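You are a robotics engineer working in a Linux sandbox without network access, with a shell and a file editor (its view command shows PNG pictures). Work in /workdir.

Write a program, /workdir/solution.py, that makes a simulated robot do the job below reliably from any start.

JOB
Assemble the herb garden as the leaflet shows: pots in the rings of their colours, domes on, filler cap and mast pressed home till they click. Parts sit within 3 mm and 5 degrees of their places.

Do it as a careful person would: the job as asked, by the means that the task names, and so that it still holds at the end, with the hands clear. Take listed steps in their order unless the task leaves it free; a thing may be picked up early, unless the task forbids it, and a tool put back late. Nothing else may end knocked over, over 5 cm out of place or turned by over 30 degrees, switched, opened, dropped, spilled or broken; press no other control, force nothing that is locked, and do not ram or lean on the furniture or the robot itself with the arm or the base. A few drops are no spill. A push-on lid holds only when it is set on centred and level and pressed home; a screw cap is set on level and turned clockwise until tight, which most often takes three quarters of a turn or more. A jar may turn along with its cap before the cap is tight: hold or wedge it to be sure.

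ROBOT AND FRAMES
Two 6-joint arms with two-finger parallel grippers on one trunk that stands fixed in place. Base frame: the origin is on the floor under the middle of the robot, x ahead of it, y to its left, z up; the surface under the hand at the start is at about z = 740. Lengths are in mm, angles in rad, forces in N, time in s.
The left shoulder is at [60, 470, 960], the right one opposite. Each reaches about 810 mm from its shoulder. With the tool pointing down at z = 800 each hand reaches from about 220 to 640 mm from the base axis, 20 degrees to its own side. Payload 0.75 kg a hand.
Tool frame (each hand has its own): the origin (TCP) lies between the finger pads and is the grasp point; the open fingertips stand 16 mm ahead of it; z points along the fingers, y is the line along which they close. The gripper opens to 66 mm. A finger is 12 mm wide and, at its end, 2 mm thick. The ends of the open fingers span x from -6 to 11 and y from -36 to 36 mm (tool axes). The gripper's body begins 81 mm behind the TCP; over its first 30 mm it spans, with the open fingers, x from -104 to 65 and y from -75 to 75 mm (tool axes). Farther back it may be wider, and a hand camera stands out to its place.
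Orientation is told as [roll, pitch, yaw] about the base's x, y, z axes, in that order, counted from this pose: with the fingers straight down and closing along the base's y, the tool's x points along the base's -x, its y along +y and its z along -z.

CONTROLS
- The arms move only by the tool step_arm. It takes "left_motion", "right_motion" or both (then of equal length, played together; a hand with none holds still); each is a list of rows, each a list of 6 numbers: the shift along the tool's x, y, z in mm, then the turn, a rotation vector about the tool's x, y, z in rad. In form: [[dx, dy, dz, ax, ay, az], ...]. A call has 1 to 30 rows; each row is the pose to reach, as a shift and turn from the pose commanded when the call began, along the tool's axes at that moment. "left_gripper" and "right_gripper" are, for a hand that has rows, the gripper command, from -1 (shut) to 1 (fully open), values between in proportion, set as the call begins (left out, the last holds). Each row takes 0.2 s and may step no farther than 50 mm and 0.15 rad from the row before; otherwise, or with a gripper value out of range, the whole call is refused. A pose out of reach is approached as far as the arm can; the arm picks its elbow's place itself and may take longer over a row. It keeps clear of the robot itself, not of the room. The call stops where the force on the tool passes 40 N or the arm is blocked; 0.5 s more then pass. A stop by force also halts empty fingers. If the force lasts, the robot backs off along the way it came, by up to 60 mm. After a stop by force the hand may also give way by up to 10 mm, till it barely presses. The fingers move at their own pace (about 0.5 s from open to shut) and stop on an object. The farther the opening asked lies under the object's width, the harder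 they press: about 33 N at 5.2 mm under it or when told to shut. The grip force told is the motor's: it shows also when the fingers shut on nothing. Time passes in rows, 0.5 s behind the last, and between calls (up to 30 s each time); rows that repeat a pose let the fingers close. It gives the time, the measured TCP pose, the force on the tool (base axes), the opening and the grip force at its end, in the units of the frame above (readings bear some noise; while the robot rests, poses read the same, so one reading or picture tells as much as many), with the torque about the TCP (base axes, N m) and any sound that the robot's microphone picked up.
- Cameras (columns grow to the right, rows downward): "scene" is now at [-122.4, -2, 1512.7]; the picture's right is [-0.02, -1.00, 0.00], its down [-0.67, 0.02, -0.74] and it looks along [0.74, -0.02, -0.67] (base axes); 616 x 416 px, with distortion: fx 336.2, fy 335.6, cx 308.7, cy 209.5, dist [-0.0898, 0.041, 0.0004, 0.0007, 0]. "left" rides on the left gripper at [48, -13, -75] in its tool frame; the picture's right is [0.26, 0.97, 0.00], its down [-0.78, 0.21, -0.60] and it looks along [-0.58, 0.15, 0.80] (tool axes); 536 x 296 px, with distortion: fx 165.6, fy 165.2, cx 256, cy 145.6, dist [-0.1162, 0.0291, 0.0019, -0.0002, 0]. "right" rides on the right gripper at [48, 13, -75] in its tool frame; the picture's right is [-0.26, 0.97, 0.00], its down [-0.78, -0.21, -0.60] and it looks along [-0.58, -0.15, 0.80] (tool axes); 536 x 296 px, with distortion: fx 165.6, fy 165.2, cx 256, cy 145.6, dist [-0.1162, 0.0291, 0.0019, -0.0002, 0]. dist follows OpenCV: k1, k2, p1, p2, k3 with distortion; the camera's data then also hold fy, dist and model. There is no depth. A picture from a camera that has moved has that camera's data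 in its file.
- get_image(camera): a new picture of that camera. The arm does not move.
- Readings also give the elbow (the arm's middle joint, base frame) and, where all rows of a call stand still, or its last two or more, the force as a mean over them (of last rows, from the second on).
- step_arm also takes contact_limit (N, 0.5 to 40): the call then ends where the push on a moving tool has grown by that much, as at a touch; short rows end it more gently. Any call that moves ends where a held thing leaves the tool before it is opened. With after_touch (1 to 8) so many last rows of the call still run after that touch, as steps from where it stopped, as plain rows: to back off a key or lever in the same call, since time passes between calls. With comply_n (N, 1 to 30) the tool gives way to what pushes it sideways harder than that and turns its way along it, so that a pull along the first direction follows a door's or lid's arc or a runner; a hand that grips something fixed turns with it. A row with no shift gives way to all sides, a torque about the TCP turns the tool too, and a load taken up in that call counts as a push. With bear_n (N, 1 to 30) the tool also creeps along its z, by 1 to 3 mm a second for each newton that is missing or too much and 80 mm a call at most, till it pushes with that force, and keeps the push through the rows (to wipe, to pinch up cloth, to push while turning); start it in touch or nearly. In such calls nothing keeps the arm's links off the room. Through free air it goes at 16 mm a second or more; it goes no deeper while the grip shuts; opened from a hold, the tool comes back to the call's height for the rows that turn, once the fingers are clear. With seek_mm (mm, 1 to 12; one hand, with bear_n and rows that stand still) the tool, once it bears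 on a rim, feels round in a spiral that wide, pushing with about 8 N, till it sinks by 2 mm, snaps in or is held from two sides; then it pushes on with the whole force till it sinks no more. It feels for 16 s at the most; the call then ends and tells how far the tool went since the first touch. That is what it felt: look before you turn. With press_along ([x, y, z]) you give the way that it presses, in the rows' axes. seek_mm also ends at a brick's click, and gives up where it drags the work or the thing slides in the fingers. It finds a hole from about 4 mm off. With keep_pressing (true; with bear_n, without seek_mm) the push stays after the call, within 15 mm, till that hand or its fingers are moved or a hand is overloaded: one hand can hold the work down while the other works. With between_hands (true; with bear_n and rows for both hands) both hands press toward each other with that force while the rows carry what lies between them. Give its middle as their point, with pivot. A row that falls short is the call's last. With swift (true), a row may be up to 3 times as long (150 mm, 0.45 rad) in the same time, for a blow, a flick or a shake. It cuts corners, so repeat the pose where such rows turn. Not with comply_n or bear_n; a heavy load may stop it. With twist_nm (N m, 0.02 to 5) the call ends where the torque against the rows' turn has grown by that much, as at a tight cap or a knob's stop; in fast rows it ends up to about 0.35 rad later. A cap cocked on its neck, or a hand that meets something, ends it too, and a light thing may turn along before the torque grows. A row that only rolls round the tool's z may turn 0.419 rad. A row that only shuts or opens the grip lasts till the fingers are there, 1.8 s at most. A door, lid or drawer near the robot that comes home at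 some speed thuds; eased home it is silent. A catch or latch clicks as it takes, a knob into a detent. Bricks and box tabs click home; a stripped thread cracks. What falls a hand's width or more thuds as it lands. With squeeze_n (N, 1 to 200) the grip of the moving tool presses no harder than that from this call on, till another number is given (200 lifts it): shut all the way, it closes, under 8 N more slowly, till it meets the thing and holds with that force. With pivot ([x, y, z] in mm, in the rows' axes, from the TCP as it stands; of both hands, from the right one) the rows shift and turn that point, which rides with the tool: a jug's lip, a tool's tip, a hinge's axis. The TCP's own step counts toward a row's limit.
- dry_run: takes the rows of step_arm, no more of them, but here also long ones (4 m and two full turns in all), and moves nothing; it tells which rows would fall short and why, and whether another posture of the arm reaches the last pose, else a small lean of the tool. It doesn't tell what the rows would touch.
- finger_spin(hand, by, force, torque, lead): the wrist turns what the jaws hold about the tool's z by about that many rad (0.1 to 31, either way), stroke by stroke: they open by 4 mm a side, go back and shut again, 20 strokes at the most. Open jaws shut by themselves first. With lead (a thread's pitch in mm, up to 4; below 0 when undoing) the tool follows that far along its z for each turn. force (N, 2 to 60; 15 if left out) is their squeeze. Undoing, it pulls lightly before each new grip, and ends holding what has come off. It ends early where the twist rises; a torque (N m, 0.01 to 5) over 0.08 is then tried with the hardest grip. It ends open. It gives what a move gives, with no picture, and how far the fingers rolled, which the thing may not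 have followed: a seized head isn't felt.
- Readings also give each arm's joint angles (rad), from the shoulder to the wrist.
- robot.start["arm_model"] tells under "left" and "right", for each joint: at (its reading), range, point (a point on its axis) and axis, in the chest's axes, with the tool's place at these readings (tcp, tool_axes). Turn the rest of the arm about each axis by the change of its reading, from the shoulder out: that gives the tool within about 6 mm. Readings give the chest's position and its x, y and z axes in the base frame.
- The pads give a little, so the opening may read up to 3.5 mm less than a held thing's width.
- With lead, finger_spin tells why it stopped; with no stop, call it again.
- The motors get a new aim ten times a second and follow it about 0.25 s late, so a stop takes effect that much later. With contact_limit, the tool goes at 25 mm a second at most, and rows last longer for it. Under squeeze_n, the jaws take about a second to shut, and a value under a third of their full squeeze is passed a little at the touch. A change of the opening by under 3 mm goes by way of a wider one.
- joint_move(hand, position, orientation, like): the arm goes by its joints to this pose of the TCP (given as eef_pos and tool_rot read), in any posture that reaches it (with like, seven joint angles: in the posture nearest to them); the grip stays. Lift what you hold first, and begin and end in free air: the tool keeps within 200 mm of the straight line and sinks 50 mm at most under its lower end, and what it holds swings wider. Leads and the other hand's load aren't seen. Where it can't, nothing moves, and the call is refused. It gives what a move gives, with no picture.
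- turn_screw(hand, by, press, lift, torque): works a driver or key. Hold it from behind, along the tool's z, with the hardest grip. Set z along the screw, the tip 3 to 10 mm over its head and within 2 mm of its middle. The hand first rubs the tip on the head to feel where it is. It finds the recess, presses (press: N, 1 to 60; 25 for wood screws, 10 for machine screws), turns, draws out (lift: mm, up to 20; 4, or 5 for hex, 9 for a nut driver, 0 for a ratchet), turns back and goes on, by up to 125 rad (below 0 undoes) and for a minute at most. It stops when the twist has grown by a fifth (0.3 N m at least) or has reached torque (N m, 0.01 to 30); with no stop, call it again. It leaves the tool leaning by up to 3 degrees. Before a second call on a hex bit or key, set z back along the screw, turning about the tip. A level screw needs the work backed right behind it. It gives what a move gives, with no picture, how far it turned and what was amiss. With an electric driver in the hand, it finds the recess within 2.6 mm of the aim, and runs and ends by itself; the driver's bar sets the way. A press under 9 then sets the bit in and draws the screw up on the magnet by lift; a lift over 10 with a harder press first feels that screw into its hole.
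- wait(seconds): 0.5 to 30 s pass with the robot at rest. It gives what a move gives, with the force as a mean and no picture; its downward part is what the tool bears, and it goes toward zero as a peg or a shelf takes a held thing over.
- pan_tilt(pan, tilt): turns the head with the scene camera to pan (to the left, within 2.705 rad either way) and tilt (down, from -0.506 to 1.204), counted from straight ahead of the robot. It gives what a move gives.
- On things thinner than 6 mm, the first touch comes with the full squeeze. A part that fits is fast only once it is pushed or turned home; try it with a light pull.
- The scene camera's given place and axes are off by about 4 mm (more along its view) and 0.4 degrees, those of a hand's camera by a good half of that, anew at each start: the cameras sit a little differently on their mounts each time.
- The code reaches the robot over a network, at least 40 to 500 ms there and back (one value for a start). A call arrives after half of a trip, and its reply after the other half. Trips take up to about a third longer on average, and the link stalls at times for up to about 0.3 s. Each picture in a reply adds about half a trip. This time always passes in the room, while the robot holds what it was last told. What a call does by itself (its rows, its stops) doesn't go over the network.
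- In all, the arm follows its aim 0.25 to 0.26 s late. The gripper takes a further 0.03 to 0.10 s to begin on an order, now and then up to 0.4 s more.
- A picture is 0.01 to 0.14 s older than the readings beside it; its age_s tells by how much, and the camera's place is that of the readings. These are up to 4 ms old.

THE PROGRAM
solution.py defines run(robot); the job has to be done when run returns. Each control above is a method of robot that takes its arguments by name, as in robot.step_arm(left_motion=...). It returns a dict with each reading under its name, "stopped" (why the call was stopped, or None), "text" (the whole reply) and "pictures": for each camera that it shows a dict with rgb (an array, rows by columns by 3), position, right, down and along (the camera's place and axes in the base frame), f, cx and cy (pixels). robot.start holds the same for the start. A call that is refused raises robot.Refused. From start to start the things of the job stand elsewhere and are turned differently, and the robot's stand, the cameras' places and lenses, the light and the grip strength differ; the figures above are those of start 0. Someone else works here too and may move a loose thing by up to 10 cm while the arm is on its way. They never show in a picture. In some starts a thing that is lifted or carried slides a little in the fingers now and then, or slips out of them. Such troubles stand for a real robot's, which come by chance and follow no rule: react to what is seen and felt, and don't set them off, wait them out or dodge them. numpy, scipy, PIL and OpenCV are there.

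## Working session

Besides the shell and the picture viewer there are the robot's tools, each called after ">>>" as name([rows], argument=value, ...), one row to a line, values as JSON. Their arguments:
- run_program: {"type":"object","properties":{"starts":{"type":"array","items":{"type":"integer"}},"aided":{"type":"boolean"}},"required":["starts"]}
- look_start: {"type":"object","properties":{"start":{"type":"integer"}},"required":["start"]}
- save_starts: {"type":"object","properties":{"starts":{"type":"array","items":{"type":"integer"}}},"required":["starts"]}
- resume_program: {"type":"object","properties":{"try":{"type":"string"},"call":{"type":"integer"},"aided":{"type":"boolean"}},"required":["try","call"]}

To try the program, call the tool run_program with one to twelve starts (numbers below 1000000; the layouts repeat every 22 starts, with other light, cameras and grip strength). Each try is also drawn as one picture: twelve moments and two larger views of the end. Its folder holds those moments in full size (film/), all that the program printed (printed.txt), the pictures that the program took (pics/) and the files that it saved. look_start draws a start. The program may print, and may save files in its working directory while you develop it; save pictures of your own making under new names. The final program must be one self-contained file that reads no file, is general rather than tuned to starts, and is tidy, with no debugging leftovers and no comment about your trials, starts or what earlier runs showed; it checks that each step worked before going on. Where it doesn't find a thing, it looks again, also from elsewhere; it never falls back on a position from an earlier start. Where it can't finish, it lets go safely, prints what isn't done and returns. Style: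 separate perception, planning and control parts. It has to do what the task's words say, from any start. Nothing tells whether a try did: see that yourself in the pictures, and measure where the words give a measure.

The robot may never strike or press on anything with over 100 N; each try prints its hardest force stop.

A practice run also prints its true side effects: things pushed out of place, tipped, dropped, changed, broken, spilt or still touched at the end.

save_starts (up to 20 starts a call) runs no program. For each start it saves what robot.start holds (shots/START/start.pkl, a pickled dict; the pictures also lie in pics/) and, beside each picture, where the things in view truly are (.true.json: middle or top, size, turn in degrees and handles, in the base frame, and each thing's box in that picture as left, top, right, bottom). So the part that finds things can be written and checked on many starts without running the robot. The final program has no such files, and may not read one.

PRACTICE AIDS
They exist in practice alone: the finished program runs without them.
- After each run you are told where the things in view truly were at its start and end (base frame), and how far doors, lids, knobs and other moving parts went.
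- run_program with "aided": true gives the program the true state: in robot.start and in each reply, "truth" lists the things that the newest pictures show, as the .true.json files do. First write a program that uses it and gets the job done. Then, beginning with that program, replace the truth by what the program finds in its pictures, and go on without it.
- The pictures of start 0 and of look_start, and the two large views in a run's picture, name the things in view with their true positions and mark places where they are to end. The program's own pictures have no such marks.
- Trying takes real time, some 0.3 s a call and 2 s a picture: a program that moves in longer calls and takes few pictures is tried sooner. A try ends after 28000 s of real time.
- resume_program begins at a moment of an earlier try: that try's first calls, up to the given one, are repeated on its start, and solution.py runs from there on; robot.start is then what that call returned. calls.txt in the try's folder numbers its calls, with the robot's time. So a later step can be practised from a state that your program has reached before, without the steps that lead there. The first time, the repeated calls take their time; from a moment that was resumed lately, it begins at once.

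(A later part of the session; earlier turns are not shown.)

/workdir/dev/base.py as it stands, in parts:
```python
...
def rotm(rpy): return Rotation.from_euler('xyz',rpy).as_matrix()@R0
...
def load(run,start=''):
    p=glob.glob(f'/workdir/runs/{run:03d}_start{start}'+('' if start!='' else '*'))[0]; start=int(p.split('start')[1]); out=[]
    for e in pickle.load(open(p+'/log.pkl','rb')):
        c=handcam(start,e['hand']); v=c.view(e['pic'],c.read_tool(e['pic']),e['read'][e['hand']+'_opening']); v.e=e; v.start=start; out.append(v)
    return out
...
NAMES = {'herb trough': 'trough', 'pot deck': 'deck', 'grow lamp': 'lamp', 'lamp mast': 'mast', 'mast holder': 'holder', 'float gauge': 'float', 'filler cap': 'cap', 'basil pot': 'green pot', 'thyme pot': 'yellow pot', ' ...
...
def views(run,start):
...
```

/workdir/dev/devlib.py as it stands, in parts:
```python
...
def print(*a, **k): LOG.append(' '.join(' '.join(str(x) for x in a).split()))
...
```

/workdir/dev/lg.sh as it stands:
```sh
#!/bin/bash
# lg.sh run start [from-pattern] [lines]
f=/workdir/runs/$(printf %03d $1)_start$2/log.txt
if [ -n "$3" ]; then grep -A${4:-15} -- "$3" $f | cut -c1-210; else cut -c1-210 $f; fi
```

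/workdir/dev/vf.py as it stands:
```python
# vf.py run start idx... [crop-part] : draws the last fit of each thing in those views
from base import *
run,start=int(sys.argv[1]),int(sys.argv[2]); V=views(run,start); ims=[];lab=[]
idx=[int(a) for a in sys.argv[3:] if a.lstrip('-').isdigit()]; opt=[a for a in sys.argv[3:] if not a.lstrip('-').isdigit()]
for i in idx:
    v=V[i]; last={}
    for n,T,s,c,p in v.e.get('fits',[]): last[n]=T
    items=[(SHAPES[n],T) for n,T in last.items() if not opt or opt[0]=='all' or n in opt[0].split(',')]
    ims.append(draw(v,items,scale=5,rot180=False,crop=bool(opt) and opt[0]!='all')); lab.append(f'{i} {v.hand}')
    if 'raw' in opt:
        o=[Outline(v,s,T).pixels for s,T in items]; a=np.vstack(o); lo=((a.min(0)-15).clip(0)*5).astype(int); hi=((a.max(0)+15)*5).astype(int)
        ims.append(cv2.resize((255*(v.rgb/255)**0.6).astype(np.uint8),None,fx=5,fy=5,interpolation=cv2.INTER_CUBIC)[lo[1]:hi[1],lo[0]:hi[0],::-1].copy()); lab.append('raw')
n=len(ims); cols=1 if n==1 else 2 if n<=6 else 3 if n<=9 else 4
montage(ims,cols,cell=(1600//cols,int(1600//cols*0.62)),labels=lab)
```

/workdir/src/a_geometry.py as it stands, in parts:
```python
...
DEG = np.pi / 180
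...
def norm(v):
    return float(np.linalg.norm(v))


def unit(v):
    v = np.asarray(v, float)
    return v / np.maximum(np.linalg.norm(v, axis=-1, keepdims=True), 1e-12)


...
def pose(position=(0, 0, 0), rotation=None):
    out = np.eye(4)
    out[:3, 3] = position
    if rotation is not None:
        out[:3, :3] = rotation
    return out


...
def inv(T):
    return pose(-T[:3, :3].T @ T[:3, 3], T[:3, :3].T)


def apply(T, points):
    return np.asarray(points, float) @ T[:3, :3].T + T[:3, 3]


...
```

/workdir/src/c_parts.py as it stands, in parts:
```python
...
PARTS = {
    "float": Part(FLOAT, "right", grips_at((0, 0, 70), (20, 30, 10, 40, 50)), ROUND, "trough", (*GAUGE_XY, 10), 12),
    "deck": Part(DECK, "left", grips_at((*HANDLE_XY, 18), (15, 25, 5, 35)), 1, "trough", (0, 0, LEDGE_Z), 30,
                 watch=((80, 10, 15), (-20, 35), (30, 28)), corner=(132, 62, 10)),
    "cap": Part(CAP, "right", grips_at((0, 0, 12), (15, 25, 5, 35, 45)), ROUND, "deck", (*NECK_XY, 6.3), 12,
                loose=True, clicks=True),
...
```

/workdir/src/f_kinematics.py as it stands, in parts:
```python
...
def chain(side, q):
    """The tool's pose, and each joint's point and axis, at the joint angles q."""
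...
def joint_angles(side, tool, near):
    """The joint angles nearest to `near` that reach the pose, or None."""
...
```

```bash
cd /workdir; echo ---12; dev/lg.sh 19 12 "== yellow dome:" 12| cut -c1-190;  dev/lg.sh 19 12 "== mast:" 26 | cut -c1-190; echo ---8; dev/lg.sh 19 8 "== mast:" 30 | cut -c1-190
```

```text
---12
== yellow dome: call 250, t=452
v117 close_in yellow dome [ 0.73 -0.44 -0.64 -0.22 -0.06 -0.01] lean 25 green dome 0.84/73 | green dome 0.91/81 | green dome 0.90/82 | green dome 0.92/86
v118 holds yellow dome opening 45.4 tilt 0.1 green dome 0.64/57 | green dome 0.64/57
v119 off [ 0.48 -1.13 27.21] rot [-0.33 0.51 0.25] F [0.5, 0.7, 2.0] trough 0.94/134 | deck 1.00/63 | green dome 0.73/70 | green dome 0.74/72 TRUE [-0.28 -0.14 26.8 ] tilt 0
v120 off [ 0.71 -0.46 17.5 ] rot [-0.29 -0.2 0.05] F [1.2, 0.0, 1.6] trough 0.94/127 | deck 1.00/61 | green dome 0.73/70 | green dome 0.74/71 TRUE [-0.28 -0.14 16.8 ] tilt 1
v121 off [ 0.79 -0.48 12.69] rot [-0.04 0.28 -0.04] F [0.4, 1.2, 1.2] trough 0.93/125 | deck 1.00/59 | green dome 0.73/70 | green dome 0.73/70 TRUE [-0.28 -0.14 12.8 ] tilt 0
v122 off [ 0.43 -0.77 0.58] rot [0.54 0.04 0.27] F [3.1, 5.4, -0.2] trough 0.92/123 | deck 1.00/40 | green dome 0.73/58 | green dome 0.73/58 TRUE [-0.28 -0.14 0.8 ] tilt 0
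SETBACK the yellow dome sits askew trough 0.95/182 | deck 1.00/42 | green dome 0.76/64 | green dome 0.86/66 | green dome 0.86/66
== yellow dome1: call 278, t=517
v129 close_in yellow dome [-0.46 -1.6 0.37 -0.22 -0. 0.02] lean 24 green dome 0.75/57 | green dome 0.70/40 | green dome 0.58/30 | green dome 0.60/32 | green dome 0.53/30
v130 holds yellow dome opening 46.4 tilt 1.1 green dome 0.73/67 | green dome 0.85/82 | green dome 0.86/82
v131 off [-0.53 0.92 28.93] rot [-0.02 0.06 0.08] F [0.5, 1.0, 2.0] trough 0.94/132 | deck 1.00/64 | green dome 0.88/83 TRUE [-0.67 0.78 28.8 ] tilt 0
v132 off [-1.06 0.57 19.32] rot [ 0.29 0.04 -0.05] F [0.8, 1.0, 2.4] trough 0.93/130 | deck 1.00/59 | green dome 0.84/78 TRUE [-0.67 0.78 18.8 ] tilt 1
== mast: call 335, t=615
v153 close_in mast [-1.26 0.2 0.06 -0.11 -0.1 0.27] lean 40 mast 0.83/97 | mast 0.88/127 | mast 0.79/124
v154 holds mast opening 15.2 tilt 1.0 mast 0.80/99
v155 holds mast opening 15.1 tilt 0.3 mast 0.81/99
v156 off [ 0.53 2.37 69.36] rot [ 0.69 -0.46 -0.29] F [0.1, 1.3, 1.0] trough 0.95/205 | mast 0.69/141 | mast 0.70/143 TRUE [ 0.77 0.35 66. ] tilt 1
v157 off [ 1.21 2.86 69.36] rot [ 0.31 -0.66 -0.9 ] F [0.1, 1.3, 1.0] trough 0.96/153 | mast 0.66/127 | mast 0.64/124 TRUE [ 0.77 0.35 65. ] tilt 1
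v158 off [ 1.26 0.9 57.51] rot [-0.05 0.31 -0.85] F [-0.9, 0.2, 0.5] trough 0.96/144 | mast 0.61/132 | mast 0.62/131 TRUE [-0.15 -0.04 57. ] tilt 0
v159 off [-0.13 0.36 53.09] rot [-0.07 -0.01 -0.15] F [0.7, 0.3, 1.2] trough 0.93/142 | mast 0.62/130 | mast 0.64/133 TRUE [-0.68 -1.35 52. ] tilt 0
v160 off [ 0.89 1.15 40.83] rot [-0.38 -0.16 -0.85] F [2.0, 1.5, 2.1] trough 0.95/138 | mast 0.62/131 | mast 0.62/133 TRUE [-1.07 -0.43 40. ] tilt 1
v161 off [0.8 1.61 4.63] rot [-0.18 -0.07 -0.5 ] F [0.5, -0.4, 2.4] trough 0.95/140 | mast 0.66/105 | mast 0.69/109 TRUE [-0.15 -0.04 5. ] tilt 0
[359 step_arm] ['heard: snap']
SETBACK the mast sits askew trough 0.94/136 | mast 0.67/112 | mast 0.79/137 | mast 0.79/137
== mast1: call 369, t=681
v168 close_in mast [-0.25 0.11 0.02 0.05 0.15 0.13] lean 40 mast 0.53/61 | mast 0.51/69 | mast 0.57/77 | mast 0.54/75 | mast 0.54/77
[381 step_arm] ['heard: pop']
v169 holds mast opening 15.2 tilt 1.2 mast 0.68/81 | mast 0.83/111 | mast 0.82/110
v170 holds mast opening 15.2 tilt 0.8 mast 0.77/104 | mast 0.76/103
v171 off [-1.81 2.92 69.73] rot [ 0.1 -0.81 1.76] F [-3.4, -3.9, -1.6] trough 0.94/198 | mast 0.83/162 TRUE [-5.02 -1.68 70. ] tilt 1
v172 off [-6.02 -0. 69.77] rot [ 0.86 -0.31 1.25] F [-3.4, -3.9, -1.6] trough 0.95/155 | mast 0.62/122 | mast 0.62/122 TRUE [-5.02 -1.68 70. ] tilt 1
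v173 off [ 2.19 -0.39 55.47] rot [-0.52 0.06 -0.09] F [1.2, 0.8, 2.1] trough 0.95/147 | mast 0.62/134 | mast 0.61/131 TRUE [ 1.18 -3.3 54. ] tilt 1
v174 off [ 0.28 -0.39 54.95] rot [-0.06 -0.01 0.32] F [1.6, 1.8, 2.0] trough 0.94/142 | mast 0.59/128 | mast 0.60/130 TRUE [-0.65 -4.11 53. ] tilt 0
v175 off [ 0.45 2. 50.2 ] rot [-0.98 -0.28 -1.08] F [2.5, 1.4, 12.8] trough 0.91/140 | mast 0.64/130 | mast 0.65/137 TRUE [-2.38 -2.69 50. ] tilt 1
v176 off [ 0.58 -0.19 60.37] rot [ 0.3 0.16 -0.21] F [5.1, 5.3, -1.1] trough 0.96/147 | mast 0.61/132 | mast 0.59/127 TRUE [ 0.26 -3.71 59. ] tilt 1
v177 off [-1.27 0.03 57.47] rot [0.43 0.07 0.24] F [0.9, 0.4, 1.3] trough 0.96/144 | mast 0.59/131 | mast 0.59/129 TRUE [-1.57 -4.52 57. ] tilt 1
v178 off [-1.35 0.56 55.4 ] rot [ 0.38 0.06 -0.17] F [1.1, -0.3, 2.1] trough 0.95/142 | mast 0.63/136 | mast 0.62/131 TRUE [-1.57 -4.52 54. ] tilt 0
v179 off [-0.52 -0.51 54.57] rot [ 0.18 -0.01 -0.36] F [-0.8, -2.3, -1.0] trough 0.94/141 | mast 0.62/136 | mast 0.61/133 TRUE [-1.16 -5.43 53. ] tilt 0
v180 off [-2.86 -0.01 50.9 ] rot [ 0.07 0.07 -0.83] F [-0.7, 0.1, 10.8] trough 0.95/139 | mast 0.64/140 | mast 0.65/143 TRUE [-3.8 -4.42 50. ] tilt 0
---8
== mast: call 324, t=593
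v152 close_in mast [ 0.31 0.82 1.32 0.06 -0.08 -0.34] lean 45 mast 0.88/102 | mast 0.93/126 | mast 0.76/112
v153 holds mast opening 15.2 tilt 1.6 mast 0.72/83 | mast 0.75/88
v154 holds mast opening 15.2 tilt 1.5 mast 0.45/67 | mast 0.48/70
v155 off [ 1.03 5.59 72.62] rot [-0.91 -1.52 -0.6 ] F [0.4, -0.1, 1.8] trough 0.81/171 | mast 0.87/143 TRUE [-2. 1.5 50. ] tilt 2
v156 off [-4.51 4.02 72.71] rot [ 1.4 -0.85 -0.43] F [0.4, -0.1, 1.8] trough 0.90/144 | mast 0.72/143 | mast 0.73/143 TRUE [-2. 1.5 50. ] tilt 2
v157 off [-5.24 1.11 70.56] rot [ 1.64 -0.33 0.04] F [-3.6, -2.2, 5.4] trough 0.92/147 | mast 0.73/148 | mast 0.76/151 TRUE [-2. 0.5 50. ] tilt 2
v158 off [-4.59 4.02 70.24] rot [ 0.18 -1.1 -0.66] F [1.3, 0.5, 14.7] trough 0.90/144 | mast 0.49/97 | mast 0.71/134 | mast 0.67/126 TRUE [-4. 2.5 50. ] tilt 1
v159 off [-5.56 2.54 68.34] rot [ 0.51 0.08 -0.34] F [4.2, 3.7, 20.6] trough 0.92/146 | mast 0.42/74 | mast 0.81/156 | mast 0.82/159 TRUE [-4. 2.5 50. ] tilt 1
v160 off [-4.54 1.65 69. ] rot [ 1.71 -0.54 -0. ] F [4.4, 2.8, 8.2] trough 0.91/146 | mast 0.78/154 | mast 0.79/157 TRUE [-2. -0.5 50. ] tilt 2
v161 off [-6.73 2.69 68.61] rot [ 1.57 -0.28 -0.56] F [-3.6, -4.9, 16.6] trough 0.92/147 | mast 0.74/147 | mast 0.75/154 TRUE [-3. 0.5 50. ] tilt 2
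v162 off [-6.22 3.12 65.98] rot [ 1.21 -0.11 -0.21] F [1.0, 1.3, 20.5] trough 0.94/148 | mast 0.71/146 | mast 0.75/148 TRUE [-4. 0.5 50. ] tilt 2
v163 off [-4.78 1.27 51.58] rot [ 1.37 -0.02 -0.35] F [0.4, -0.7, 19.9] trough 0.96/142 | mast 0.75/165 | mast 0.76/167 TRUE [-2. -1.5 50. ] tilt 2
v164 off [-5.99 0.47 53.38] rot [2.11 0.47 0.12] F [-3.9, -3.7, 13.6] trough 0.95/138 | mast 0.47/97 | mast 0.74/163 | mast 0.74/161 TRUE [-2. -1.5 50. ] tilt 2
SETBACK the mast does not line up with its seat
== mast1: call 361, t=661
v166 holds mast opening 15.2 tilt 1.4 mast 0.63/79 | mast 0.77/97 | mast 0.75/91
v167 off [ 4.16 -8.26 50.87] rot [-0.87 0. -0.26] F [2.8, 1.0, 4.5] trough 0.94/177 | mast 0.81/163 TRUE [ 2. -9.5 50. ] tilt 1
v168 off [ 3.39 -8.38 51.42] rot [-0.73 0.16 -0.18] F [2.8, 1.0, 4.5] trough 0.96/131 | mast 0.81/160 TRUE [ 2. -9.5 50. ] tilt 1
v169 off [ 5.37 -4.5 52.34] rot [-1.04 0.99 0.03] F [-4.2, -4.1, -1.9] trough 0.95/131 | mast 0.78/155 | mast 0.79/160 TRUE [ 4. -2.5 51. ] tilt 1
v170 off [ 5.21 -1.98 53.04] rot [-1.27 1.06 0.31] F [5.8, 3.5, 5.6] trough 0.94/135 | mast 0.50/86 | mast 0.77/161 | mast 0.78/165 TRUE [ 3. -1.5 50. ] tilt 1
v171 off [ 3.97 -1.31 53.13] rot [-1.03 0.79 -0.08] F [6.4, 2.3, 5.2] trough 0.95/137 | mast 0.76/156 | mast 0.77/161 TRUE [ 2. -2.5 50. ] tilt 2
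v172 off [ 3.42 -1.36 52.55] rot [-0.91 0.29 -0.06] F [6.6, 3.8, 4.1] trough 0.95/135 | mast 0.73/148 | mast 0.77/159 TRUE [ 2. -3.5 50. ] tilt 2
v173 off [ 5.15 -0.78 52.33] rot [-1.69 0.11 0.3 ] F [5.0, 2.2, 1.5] trough 0.95/137 | mast 0.54/118 | mast 0.71/153 | mast 0.72/154 TRUE [ 1. -4.5 50. ] tilt 2
v174 off [ 3.85 -0.62 51.85] rot [-1.08 0.16 -0.08] F [6.4, 3.8, 3.8] trough 0.97/137 | mast 0.76/154 | mast 0.79/165 TRUE [ 2. -3.5 50. ] tilt 2
v175 off [ 3.97 -0.96 52.47] rot [-0.9 0.55 0.09] F [4.8, 3.3, 1.6] trough 0.96/136 | mast 0.77/161 | mast 0.81/168 TRUE [ 2. -3.5 50. ] tilt 2
v176 off [ 3.66 -1.04 53.06] rot [-0.86 0.6 0.16] F [4.0, 3.0, 2.3] trough 0.96/135 | mast 0.79/163 | mast 0.83/174 TRUE [ 2. -4.5 50. ] tilt 2
SETBACK the mast does not line up with its seat
== mast2: call 389, t=712
v178 holds mast opening 15.2 tilt 1.9 mast 0.67/77 | mast 0.75/81
v179 off [-2.57 -5.3 65.57] rot [ 1.44 -0.89 0.63] F [1.6, 0.3, 1.4] trough 0.91/172 | mast 0.91/158 TRUE [ 3. -6.5 62. ] tilt 2
```

```bash
cd /workdir/dev; cat > slides.py <<'E'
# slides.py run : true motion of held parts in the gripping hand
from base import *
run=int(sys.argv[1])
for p in sorted(glob.glob(f'/workdir/runs/{run:03d}_start*')):
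    L=pickle.load(open(p+'/log.pkl','rb')); C=L['calls']; prev={}
    for k,c in enumerate(C):
        o=c['out']; tag=c['tag']
        if tag not in PARTS or not o.get('truth'): continue
        h=PARTS[tag].hand
        if h+'_eef_pos' in o: last=o
        elif 'last' not in dir(): continue
        if last[h+'_gripper_force']<5: prev.pop(tag,None); continue
        tool=pose(last[h+'_eef_pos'],rotm(last[h+'_tool_rot']))
        key='seedling dome' if 'dome' in tag else [a for a,b in NAMES.items() if b==tag][0]
        ts=[t for t in o['truth'] if t['name']==key]
        if not ts: continue
        t=min(ts,key=lambda t:norm(t['centre']-tool[:3,3])); rel=apply(inv(tool),t['centre'])
        if tag in prev and norm(rel-prev[tag][0])>5.5: print(p[-7:],tag,'call',k+1,'t',last['time_s'],'moved',rel-prev[tag][0],'tilt',prev[tag][1],'->',t['tilt'],'open',last[h+'_opening'],'z',t['foot_top_z'][0]-740)
        prev[tag]=(rel,t['tilt'])
E
python slides.py 19; python slides.py 14; cd ..; for s in 1 2 4 8 9 11 15 17; do echo "-- $s"; dev/lg.sh 19 $s "== lamp:" 70 | grep " off " | tail -4 | sed 's/F \[.*TRUE/TRUE/' ; dev/lg.sh 19 $s "== lamp:" 70 | grep -c " off "; done
```

```text
start12 cap call 124 t 244.8 moved [ 6.14 -1.77  0.87] tilt 0 -> 4 open 34.3 z 98.0
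start12 green pot call 150 t 288.6 moved [13.12  2.98 -6.91] tilt 0 -> 0 open 52.8 z 90.0
start12 yellow pot call 183 t 342.1 moved [6.48 1.21 0.52] tilt 1 -> 1 open 52.3 z 86.0
start12 green dome call 236 t 425.4 moved [ 9.92 -0.16 -4.74] tilt 0 -> 3 open 45.0 z 99.0
start12 yellow dome call 262 t 486.1 moved [ 7.12 -1.38  2.11] tilt 1 -> 1 open 45.4 z 250.0
start12 yellow dome call 263 t 488.4 moved [ 1.18 -6.   -0.26] tilt 1 -> 0 open 45.4 z 99.0
start12 purple dome call 321 t 588.8 moved [ 6.86 -4.33 -2.6 ] tilt 0 -> 0 open 46.0 z 102.0
start12 mast call 345 t 635.5 moved [-1.22  8.37 -6.74] tilt 0 -> 1 open 15.1 z 90.0
start12 mast call 451 t 792.4 moved [-8.45  1.67 10.12] tilt 2 -> 2 open 15.0 z 68.0
start12 mast call 453 t 797.8 moved [ 8.63 -3.26 -8.83] tilt 2 -> 2 open 15.0 z 87.0
start12 mast call 463 t 817.3 moved [ -3.25  -6.56 -15.55] tilt 1 -> 9 open 15.1 z 71.0
start12 mast call 465 t 823.2 moved [-47.69 -17.76 -23.09] tilt 9 -> 80 open 15.0 z 71.0
start15 green pot call 160 t 285.4 moved [-9.59  7.39 -2.29] tilt 0 -> 0 open 54.2 z 90.0
start15 green dome call 237 t 410.6 moved [-9.34  4.73 -3.02] tilt 0 -> 0 open 46.3 z 102.0
start15 yellow dome call 274 t 471.8 moved [-3.45  5.4  -1.35] tilt 1 -> 1 open 45.8 z 98.0
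start15 purple dome call 310 t 532.2 moved [-3.47  5.78 -1.08] tilt 0 -> 1 open 45.6 z 98.0
start15 mast call 342 t 582.3 moved [-4.54 -4.55  0.28] tilt 0 -> 2 open 15.5 z 95.0
start17 deck call 119 t 200.7 moved [-3.65 -8.67  3.14] tilt 0 -> 0 open 11.7 z 112.0
start17 mast call 348 t 588.4 moved [-3.37  3.47 -5.33] tilt 0 -> 1 open 15.3 z 93.0
start17 lamp call 381 t 655.4 moved [  9.92 -12.14   7.83] tilt 0 -> 0 open 23.6 z 274.0
_start2 green pot call 163 t 282.4 moved [ 5.89 -3.96  2.69] tilt 0 -> 1 open 53.4 z 85.0
_start2 mast call 347 t 580.4 moved [ 1.75  4.29 -3.32] tilt 1 -> 1 open 15.3 z 91.0
_start2 lamp call 376 t 638.3 moved [-4.32 -4.58 -2.13] tilt 1 -> 1 open 41.4 z 271.0
start21 green pot call 148 t 274.8 moved [ 0.46 -6.9  -2.16] tilt 0 -> 1 open 53.9 z 84.0
start21 green dome call 250 t 424.6 moved [ 1.82 -4.72  5.43] tilt 0 -> 0 open 46.3 z 102.0
start21 yellow dome call 280 t 479.3 moved [ -2.16 -10.73  -1.75] tilt 1 -> 1 open 46.0 z 298.0
start21 yellow dome call 281 t 482.0 moved [ 0.48  6.35 -0.43] tilt 1 -> 1 open 46.0 z 99.0
start21 mast call 345 t 584.1 moved [11.39 -1.43  8.54] tilt 1 -> 0 open 15.3 z 88.0
_start3 mast call 331 t 576.0 moved [-3.85  4.68 -5.55] tilt 0 -> 1 open 15.6 z 92.0
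_start4 lamp call 421 t 701.6 moved [ 5.86 -9.44  3.26] tilt 0 -> 0 open 23.2 z 297.0
_start6 green pot call 151 t 285.8 moved [ 5.61 -6.39  2.62] tilt 0 -> 1 open 53.9 z 85.0
_start6 green dome call 251 t 448.0 moved [ 2.42 -7.07 -2.87] tilt 1 -> 0 open 46.2 z 100.0
_start6 lamp call 444 t 741.2 moved [-1.59 -6.85  1.82] tilt 0 -> 0 open 23.3 z 270.0
_start8 mast call 334 t 613.7 moved [13.95  0.75 15.87] tilt 1 -> 2 open 15.2 z 74.0
_start8 mast call 352 t 642.0 moved [-9.49 -0.46 -7.94] tilt 2 -> 2 open 15.3 z 71.0
_start9 green dome call 235 t 390.4 moved [ 3.76 -4.28  0.24] tilt 0 -> 0 open 46.5 z 99.0
start14 deck call 86 t 174.5 moved [-5.21 -2.26 -1.39] tilt 0 -> 1 open 11.3 z 110.0
start14 cap call 122 t 238.8 moved [ 1.21 -5.53  0.54] tilt 0 -> 1 open 33.6 z 104.0
start14 green pot call 148 t 282.5 moved [ 6.61 -9.32  0.91] tilt 0 -> 1 open 53.8 z 88.0
start14 green dome call 229 t 413.8 moved [ 5.67 -6.12  5.86] tilt 0 -> 1 open 45.5 z 100.0
start14 yellow dome call 263 t 473.8 moved [ 2.79 -5.9  -0.11] tilt 0 -> 0 open 46.2 z 99.0
start14 purple dome call 289 t 527.2 moved [ 2.5  -5.6   0.97] tilt 0 -> 1 open 46.5 z 100.0
start14 mast call 319 t 577.5 moved [ 8.18 -0.3   2.37] tilt 0 -> 1 open 14.8 z 94.0
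start15 green pot call 148 t 270.4 moved [-8.5   7.76 -3.03] tilt 0 -> 0 open 54.3 z 88.0
start15 green dome call 233 t 399.7 moved [-9.08  5.37 -3.32] tilt 0 -> 1 open 45.5 z 102.0
start15 yellow dome call 295 t 508.0 moved [-3.95  5.64 -1.07] tilt 0 -> 1 open 45.8 z 98.0
start15 mast call 365 t 628.5 moved [-3.31 -4.58  0.97] tilt 0 -> 3 open 15.0 z 92.0
_start2 green pot call 150 t 266.9 moved [ 5.38 -4.26  1.96] tilt 0 -> 1 open 53.1 z 87.0
start21 deck call 90 t 162.0 moved [-2.19 -3.79  3.91] tilt 0 -> 0 open 11.3 z 110.0
_start7 green pot call 170 t 281.2 moved [-12.69   6.24   4.58] tilt 0 -> 1 open 54.0 z 86.0
_start7 yellow pot call 199 t 325.0 moved [-3.15  4.33  1.38] tilt 0 -> 0 open 53.0 z 86.0
_start7 green dome call 247 t 399.2 moved [-6.27  3.11  4.59] tilt 0 -> 0 open 46.0 z 100.0
-- 1
v207 off [ 1.98 -1.52 48.34] rot [-0.03 0.24 0.21] TRUE [ 4. -2. 49.] tilt 1
v208 off [ 0.24 -0.45 35.46] rot [ 0.54 -0.06 0.33] TRUE [ 2. -1. 35.] tilt 1
v209 off [-0.99 -0.8 18.48] rot [-0.09 -0.33 -0.02] TRUE [ 1. 0. 18.] tilt 1
v210 off [-0.19 0.49 0.25] rot [-0.3 -0.48 0.04] TRUE [1. 1. 0.] tilt 1
5
-- 2
v175 off [-0.93 1.15 36.52] rot [ 0.59 0.15 -0.1 ] TRUE [-1.35 0.05 33. ] tilt 1
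v176 off [ 0.15 -0.16 31.13] rot [ 0.42 0.59 -0.13] TRUE [-0.09 -0.59 28. ] tilt 1
v177 off [-0.35 -0.16 18.72] rot [-0.26 -0.53 -0.16] TRUE [-1.04 -0.9 17. ] tilt 1
v178 off [-0.25 0.17 1.19] rot [-0.38 -0.67 0.01] TRUE [-0.09 -0.59 0. ] tilt 1
6
-- 4
v204 off [-1.47 0.32 30.39] rot [0.06 0.44 0.04] TRUE [ 1.19 1.93 30. ] tilt 0
v205 off [-1.57 -0.37 30.45] rot [0.2 0.36 0.15] TRUE [ 1.5 0.98 31. ] tilt 0
v206 off [-1.67 -1.18 17.23] rot [ 0.06 0. -0.08] TRUE [ 1.5 0.98 18. ] tilt 0
v207 off [-1.17 -0.71 3.41] rot [-0.35 -0.57 0. ] TRUE [1.5 0.98 4. ] tilt 1
13
-- 8
v201 off [-0.74 -1.04 34.66] rot [0.16 0.27 0.17] TRUE [ 1. -1. 34.] tilt 1
v202 off [ 0.16 -0.56 34.13] rot [-0.09 -0.05 0.11] TRUE [ 2. 0. 33.] tilt 1
v203 off [-1.11 -0.3 19.54] rot [-0.03 -0.05 -0.29] TRUE [ 2. 0. 19.] tilt 1
v204 off [0.98 0.75 0.16] rot [-0.27 -0.08 -0.07] TRUE [4. 0. 0.] tilt 1
8
-- 9
v160 off [-0.36 0.08 41.48] rot [ 0.27 0.09 -0.43] TRUE [ 0.86 -0.28 40. ] tilt 1
v161 off [-0.1 0.28 36.16] rot [ 0.16 0.01 -0.31] TRUE [ 0.55 0.67 35. ] tilt 1
v162 off [-0.32 0.19 17.26] rot [ 0.05 -0.2 0.16] TRUE [ 0.55 0.67 16. ] tilt 0
v163 off [-0.41 0.33 0.42] rot [ 0.18 -0.41 0.23] TRUE [0.55 0.67 0. ] tilt 1
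6
-- 11
v167 off [-0.52 -3.84 50.69] rot [-0.29 -0.1 -0.48] TRUE [ 1. -4. 51.] tilt 1
v168 off [-0.61 0.09 36.98] rot [-0.11 -0.06 0.15] TRUE [ 1. 1. 37.] tilt 1
v169 off [ 1.16 0.75 18.08] rot [-0.21 -0.26 0.35] TRUE [ 3. 1. 17.] tilt 1
v170 off [ 1.9 0.85 -0.3 ] rot [-0.42 -0.83 0.31] TRUE [3. 2. 0.] tilt 1
5
-- 15
v177 off [-0.51 -1.3 32.84] rot [0.04 0.35 0.01] TRUE [ 1. -1. 33.] tilt 1
v178 off [-0.01 -0.21 34.97] rot [-0.4 0.04 -0.15] TRUE [ 2. 0. 35.] tilt 0
v179 off [-1.96 -0.63 19.16] rot [0.03 0.15 0.02] TRUE [ 0. 0. 19.] tilt 1
v180 off [-1.76 -0.58 1.01] rot [-0.13 -0.15 0.1 ] TRUE [1. 0. 1.] tilt 1
7
-- 17
v178 off [ 0.28 -1.12 32.94] rot [0.12 0.23 0.26] TRUE [ 1.51 -1.02 32. ] tilt 1
v179 off [ 0.18 -0.4 30.57] rot [ 0.12 0.23 -0.15] TRUE [ 1.52 -0.02 30. ] tilt 1
v180 off [-0.61 0.38 22.43] rot [-0.06 0.06 -0.07] TRUE [ 1.54 0.98 21. ] tilt 0
v181 off [-0.28 0.49 0.64] rot [-0.05 -0.23 0.25] TRUE [1.54 0.98 0. ] tilt 0
7
```

```bash
cd /workdir/dev; python vf.py 19 12 156 159 162 mast raw
```

```text
(no output)
```

View /workdir/m.png

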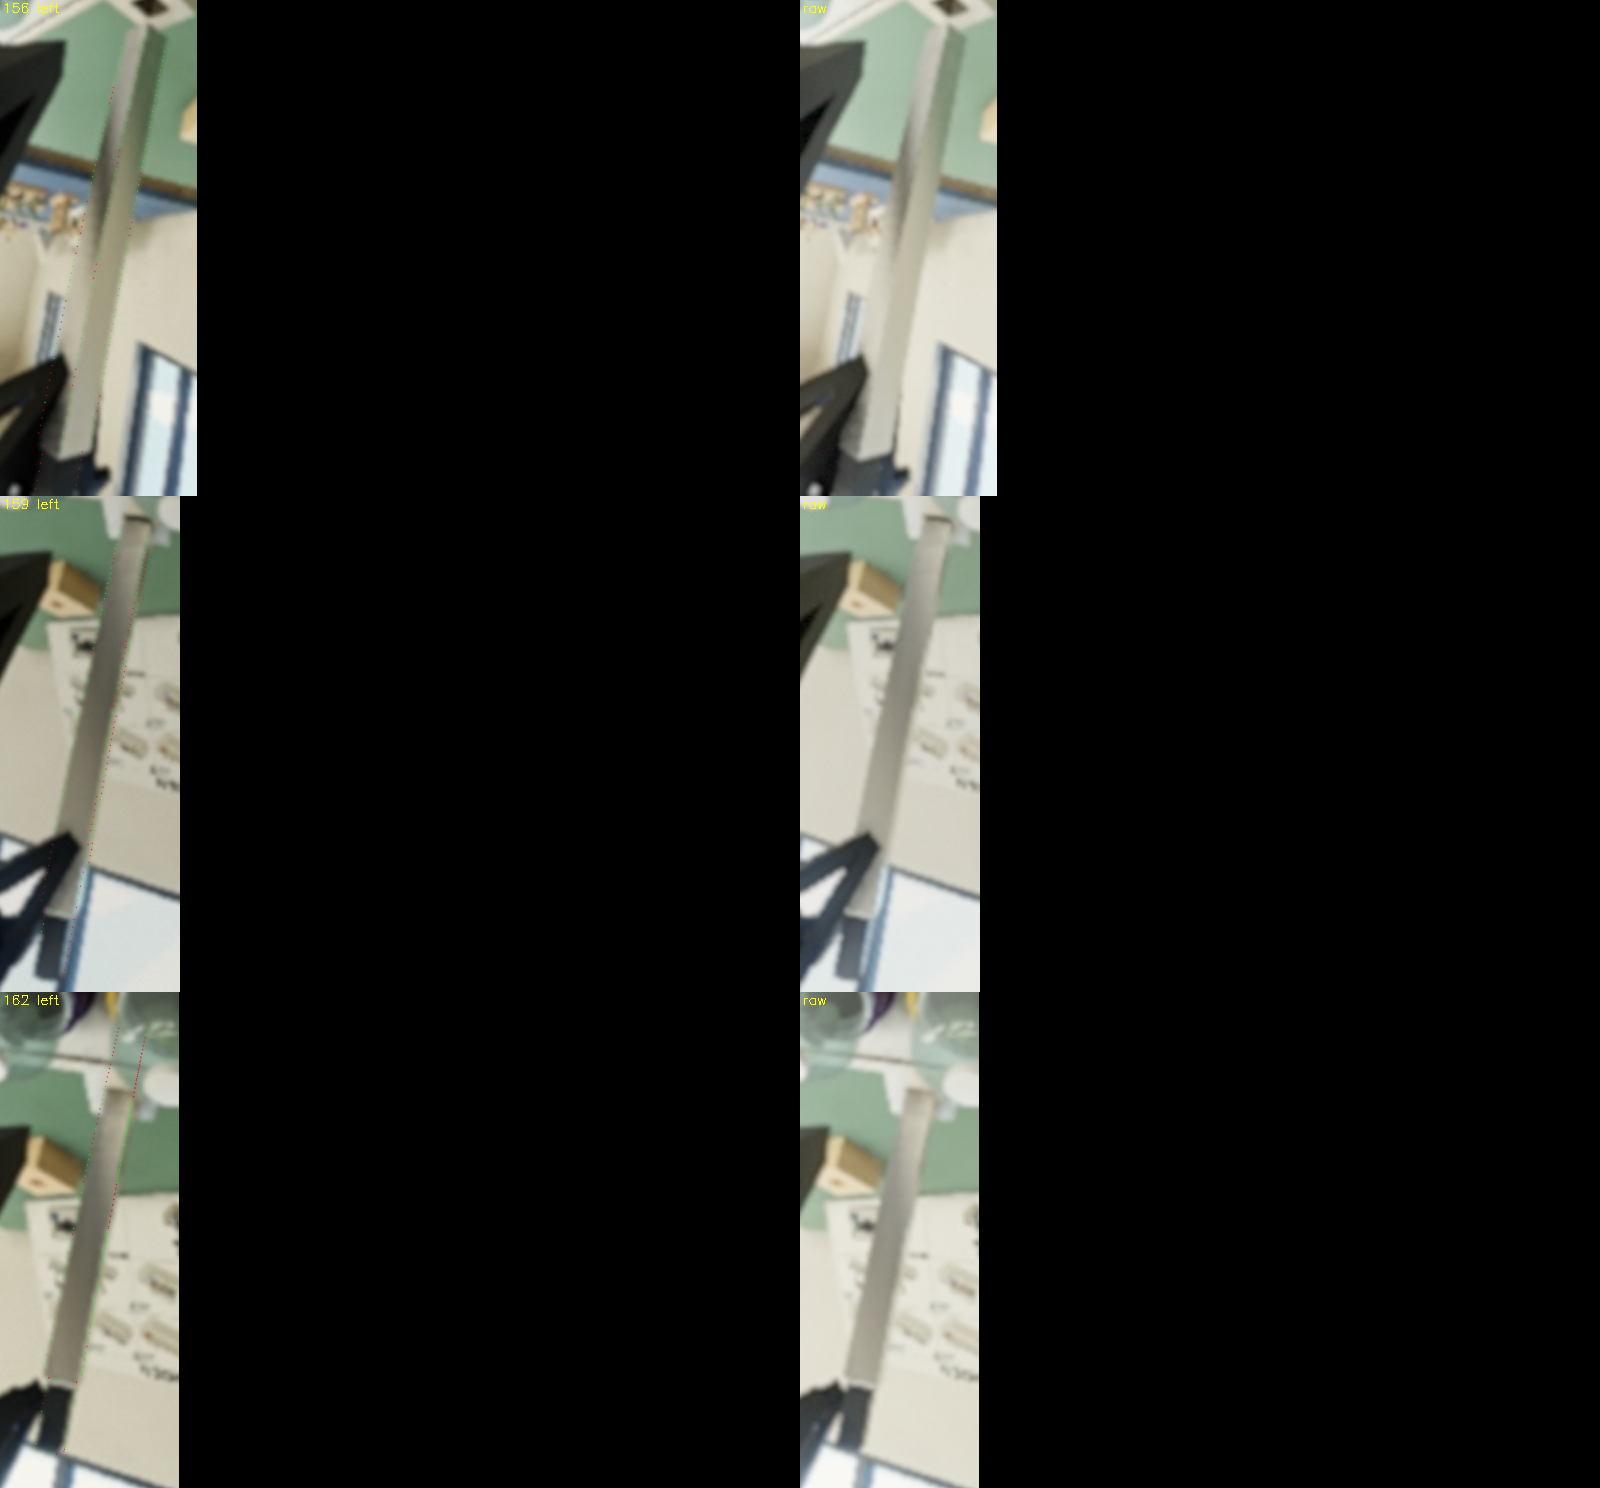

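```bash
cd /workdir/dev; cat > slides.py <<'E'
# slides.py run : true motion of held parts in the gripping hand (calibrated tool)
from base import *
run=int(sys.argv[1]); lim=float(sys.argv[2]) if len(sys.argv)>2 else 5
for p in sorted(glob.glob(f'/workdir/runs/{run:03d}_start*')):
    L=pickle.load(open(p+'/log.pkl','rb')); C=L['calls']; prev={}; last=None
    try: A=pickle.load(open(p+'/state_drag.pkl','rb'))['arms']
    except Exception: continue
    for k,c in enumerate(C):
        o=c['out']; tag=c['tag']
        if 'left_eef_pos' in o: last=o
        if tag not in PARTS or not o.get('truth'): continue
        h=PARTS[tag].hand
        if last[h+'_gripper_force']<5: prev.pop(tag,None); continue
        q=joint_angles(h,pose(last[h+'_eef_pos'],rotm(last[h+'_tool_rot'])),np.delete(last[h+'_joint angles'],2))
        if q is None: continue
        tool=chain(h,q+A[h]['offsets'])[0]
        key='seedling dome' if 'dome' in tag else [a for a,b in NAMES.items() if b==tag][0]
        ts=[t for t in o['truth'] if t['name']==key]
        if not ts: continue
        t=min(ts,key=lambda t:norm(t['centre']-tool[:3,3])); rel=apply(inv(tool),t['centre'])
        if tag in prev and norm(rel-prev[tag][0])>lim: print(p[-7:],tag,'call',k+1,'t',last['time_s'],'moved',tool[:3,:3]@(rel-prev[tag][0]),'tilt',prev[tag][1],'->',t['tilt'],'open',prev[tag][2],last[h+'_opening'],'z',t['foot_top_z'][0]-740)
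        prev[tag]=(rel,t['tilt'],last[h+'_opening'])
E
python slides.py 19; python slides.py 14
cat > q24.py <<'E'
from base import *
for s in (1,2,4,6,8,9,11,15,17):
  V=views(19,s); rows=[]
  for v in V:
    if v.tag!='lamp' or v.hand!='right' or len({f[0] for f in v.e.get('fits',[])})<3: continue
    last={n:T for n,T,_,c,p in v.e['fits']}; W=v.W
    if 'trough' not in W or 'lamp' not in W: continue
    Tr=W['trough']; M=Tr@PARTS['mast'].seat; t=[t for t in v.e['truth'] if t['name']=='grow lamp'][0]
    if t['centre'][2]<1007 or t['tilt']>1: continue
    R=M[:3,:3]; top=lambda T: apply(T,(0,0,215)); d=unit(v.eye-top(M)); u=unit(np.cross(Z,d)); B=np.array([u,np.cross(d,u),d]).T
    az=np.arctan2(*(d@R)[1::-1])/DEG
    rows.append(np.r_[az,np.arcsin(d[2])/DEG,(apply(last['trough'],(0,88,237))-top(M))@B,(top(last['mast'])-top(M))@B,(apply(last['lamp'],(0,0,15))-t['centre'])@B])
  rows=np.array(rows)
  for m in (rows[:,0]<-15,rows[:,0]>-15):
    if m.any(): r=rows[m].mean(0); print(s,m.sum(),'az,el',r[:2].round(),'trough',r[2:5],'mast-trough',r[5:8]-r[2:5],'lamp-trough',r[8:]-r[2:5],'lamp-mast',r[8:]-r[5:8])
E
python q24.py
```

```text
start11 green pot call 146 t 295.3 moved [ 5.31  0.71 -1.21] tilt 0 -> 1 open 53.0 53.0 z 87.0
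start11 mast call 319 t 611.3 moved [ 7.67  0.25 -2.  ] tilt 1 -> 2 open 15.5 15.2 z 90.0
start12 cap call 124 t 244.8 moved [-0.62 -6.25 -1.04] tilt 0 -> 4 open 34.4 34.3 z 98.0
start12 green pot call 150 t 288.6 moved [ 3.5  -8.67 -0.61] tilt 0 -> 0 open 52.8 52.8 z 90.0
start12 yellow pot call 183 t 342.1 moved [-1.59 -5.78 -3.17] tilt 1 -> 1 open 53.5 52.3 z 86.0
start12 green dome call 236 t 425.4 moved [  3.59 -10.56  -0.44] tilt 0 -> 3 open 45.6 45.0 z 99.0
start12 purple dome call 321 t 588.8 moved [ 1.05 -9.36  1.01] tilt 0 -> 0 open 46.0 46.0 z 102.0
start12 mast call 345 t 635.5 moved [ 2.6  -7.61 -2.24] tilt 0 -> 1 open 15.2 15.1 z 90.0
start12 mast call 451 t 792.4 moved [ 6.37  1.86 -3.29] tilt 2 -> 2 open 15.0 15.0 z 68.0
start12 mast call 453 t 797.8 moved [-2.19 -6.46  1.24] tilt 2 -> 2 open 15.0 15.0 z 87.0
start12 mast call 463 t 817.3 moved [ -4.63 -14.17   7.02] tilt 1 -> 9 open 15.0 15.1 z 71.0
start12 mast call 465 t 823.2 moved [-5.19 -5.79 44.67] tilt 9 -> 80 open 15.1 15.0 z 71.0
start15 cap call 134 t 243.6 moved [-3.31  4.39  1.27] tilt 1 -> 1 open 35.1 34.4 z 100.0
start15 green pot call 160 t 285.4 moved [4.75 2.61 1.07] tilt 0 -> 0 open 54.2 54.2 z 90.0
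start15 yellow dome call 274 t 471.8 moved [-2.81  5.03  2.72] tilt 1 -> 1 open 45.8 45.8 z 98.0
start15 purple dome call 310 t 532.2 moved [-5.04  6.2   2.94] tilt 0 -> 1 open 46.2 45.6 z 98.0
start17 mast call 348 t 588.4 moved [ 5.32  2.91 -1.26] tilt 0 -> 1 open 15.3 15.3 z 93.0
_start2 green dome call 244 t 408.4 moved [ 5.38 -4.39  0.33] tilt 0 -> 0 open 46.5 46.5 z 100.0
_start2 purple dome call 318 t 530.7 moved [ 2.1  -5.12  0.01] tilt 0 -> 1 open 45.7 45.7 z 100.0
_start2 mast call 347 t 580.4 moved [ 6.55 -3.46 -1.33] tilt 1 -> 1 open 15.3 15.3 z 91.0
start21 green pot call 148 t 274.8 moved [-4.14  4.8  -1.84] tilt 0 -> 1 open 53.9 53.9 z 84.0
start21 green dome call 250 t 424.6 moved [ 6.82  0.09 -1.5 ] tilt 0 -> 0 open 46.3 46.3 z 102.0
start21 mast call 345 t 584.1 moved [ 9.65  1.23 -0.78] tilt 1 -> 0 open 15.3 15.3 z 88.0
_start3 mast call 331 t 576.0 moved [ 2.23 -4.05  1.92] tilt 0 -> 1 open 15.6 15.6 z 92.0
_start6 float call 43 t 96.9 moved [ 3.74 -3.25 -0.9 ] tilt 0 -> 2 open 8.3 8.3 z 45.0
_start6 green pot call 151 t 285.8 moved [11.13  0.76  1.39] tilt 0 -> 1 open 53.9 53.9 z 85.0
_start6 mast call 373 t 638.3 moved [ 7.58 -4.07  0.3 ] tilt 0 -> 1 open 15.1 15.1 z 95.0
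_start8 green pot call 155 t 302.0 moved [ 7.51 -3.45  0.21] tilt 0 -> 1 open 54.2 54.2 z 86.0
_start8 green dome call 236 t 438.5 moved [ 5.21 -3.85  0.28] tilt 0 -> 0 open 45.8 45.7 z 99.0
_start8 mast call 334 t 613.7 moved [  6.57  -2.67 -18.09] tilt 1 -> 2 open 15.2 15.2 z 74.0
_start8 mast call 352 t 642.0 moved [-0.    0.03 12.31] tilt 2 -> 2 open 15.2 15.3 z 71.0
_start9 green pot call 152 t 266.6 moved [ 2.39 -5.87 -0.86] tilt 0 -> 0 open 53.8 53.8 z 87.0
_start9 purple dome call 283 t 481.7 moved [ 1.42 -4.99  0.41] tilt 0 -> 0 open 46.6 46.6 z 100.0
_start9 mast call 309 t 527.7 moved [ 3.14 -5.8   0.29] tilt 1 -> 0 open 15.3 15.3 z 91.0
start14 deck call 86 t 174.5 moved [ 1.67 -4.53  1.52] tilt 0 -> 1 open 11.3 11.3 z 110.0
start14 green pot call 148 t 282.5 moved [-5.46  1.29 -2.49] tilt 0 -> 1 open 53.8 53.8 z 88.0
start14 green dome call 229 t 413.8 moved [ 8.2   2.19 -2.61] tilt 0 -> 1 open 45.5 45.5 z 100.0
start14 purple dome call 289 t 527.2 moved [ 5.16 -4.21 -1.56] tilt 0 -> 1 open 46.5 46.5 z 100.0
start14 mast call 319 t 577.5 moved [ 8.5  -0.86 -2.07] tilt 0 -> 1 open 14.9 14.8 z 94.0
start15 cap call 118 t 226.3 moved [-2.68  4.51  1.71] tilt 1 -> 1 open 35.2 35.2 z 101.0
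start15 yellow dome call 295 t 508.0 moved [-2.65  5.73  2.67] tilt 0 -> 1 open 45.8 45.8 z 98.0
start15 purple dome call 335 t 578.7 moved [-3.86  5.33  2.61] tilt 0 -> 1 open 46.2 46.2 z 102.0
_start7 float call 40 t 87.5 moved [ 0.87 -4.84 -1.31] tilt 1 -> 1 open 8.4 8.4 z 42.0
_start7 cap call 144 t 242.1 moved [-0.42  5.33 -0.  ] tilt 1 -> 1 open 34.7 34.7 z 102.0
_start7 green pot call 170 t 281.2 moved [-4.12  0.79 -2.83] tilt 0 -> 1 open 53.9 54.0 z 86.0
_start7 yellow pot call 199 t 325.0 moved [-0.05  5.19 -0.38] tilt 0 -> 0 open 53.0 53.0 z 86.0
_start7 green dome call 247 t 399.2 moved [-5.23  2.56 -2.69] tilt 0 -> 0 open 46.0 46.0 z 100.0
1 1 az,el [-24.  30.] trough [-1.93 -1.8   2.19] mast-trough [ 0.26  0.11 -0.37] lamp-trough [ 0.5   0.48 -2.28] lamp-mast [ 0.23  0.36 -1.91]
1 2 az,el [ 5. 38.] trough [-1.77  0.8   0.2 ] mast-trough [ 0.59  0.28 -0.22] lamp-trough [ 0.73  1.58 -2.9 ] lamp-mast [ 0.14  1.3  -2.68]
2 1 az,el [-40.  40.] trough [-0.42 -2.43  2.86] mast-trough [-0.1  -0.03  2.02] lamp-trough [0.04 2.57 0.53] lamp-mast [ 0.14  2.6  -1.49]
2 2 az,el [28. 41.] trough [-4.38  0.67  0.08] mast-trough [-1.6  -0.02  0.76] lamp-trough [-1.5   1.65 -0.58] lamp-mast [ 0.1   1.67 -1.34]
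4 9 az,el [27. 38.] trough [ 0.28 -1.87  1.98] mast-trough [ 0.17 -0.52  0.61] lamp-trough [ 0.55  1.58 -1.95] lamp-mast [ 0.38  2.09 -2.56]
6 23 az,el [25. 39.] trough [-4.45 -2.35  4.01] mast-trough [ 0.31 -0.07  0.05] lamp-trough [ 0.8   2.63 -2.79] lamp-mast [ 0.5   2.7  -2.85]
8 1 az,el [-25.  40.] trough [-5.91 -2.88  3.14] mast-trough [ 0.66 -0.29  1.09] lamp-trough [ 0.66  1.61 -1.19] lamp-mast [ 0.    1.9  -2.28]
8 5 az,el [12. 29.] trough [-6.91  1.14 -1.05] mast-trough [ 1.21 -0.09  0.52] lamp-trough [ 1.28  1.51 -1.42] lamp-mast [ 0.07  1.6  -1.94]
9 4 az,el [19. 38.] trough [-5.62 -0.07 -0.19] mast-trough [-0.32 -0.77  0.35] lamp-trough [-0.18  0.89 -2.15] lamp-mast [ 0.14  1.66 -2.5 ]
11 1 az,el [-25.  30.] trough [-1.76 -3.19  4.84] mast-trough [ 0.34 -0.43  0.34] lamp-trough [ 0.07  0.11 -1.92] lamp-mast [-0.27  0.54 -2.26]
11 2 az,el [ 3. 37.] trough [-2.77 -2.22  4.28] mast-trough [-0.62  0.09  0.56] lamp-trough [-1.22  0.98 -2.54] lamp-mast [-0.6   0.9  -3.11]
15 3 az,el [ 5. 38.] trough [-0.78  1.58 -1.75] mast-trough [ 0.48 -0.27  0.48] lamp-trough [ 0.57  1.5  -1.11] lamp-mast [ 0.09  1.77 -1.59]
17 1 az,el [-26.  29.] trough [ 1.12 -3.73  5.01] mast-trough [ 0.38 -0.4   0.9 ] lamp-trough [ 0.2   1.96 -1.23] lamp-mast [-0.17  2.36 -2.13]
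17 4 az,el [12. 29.] trough [-1.72 -2.06  5.07] mast-trough [0.13 0.28 0.18] lamp-trough [ 0.22  1.96 -1.38] lamp-mast [ 0.08  1.68 -1.56]
```

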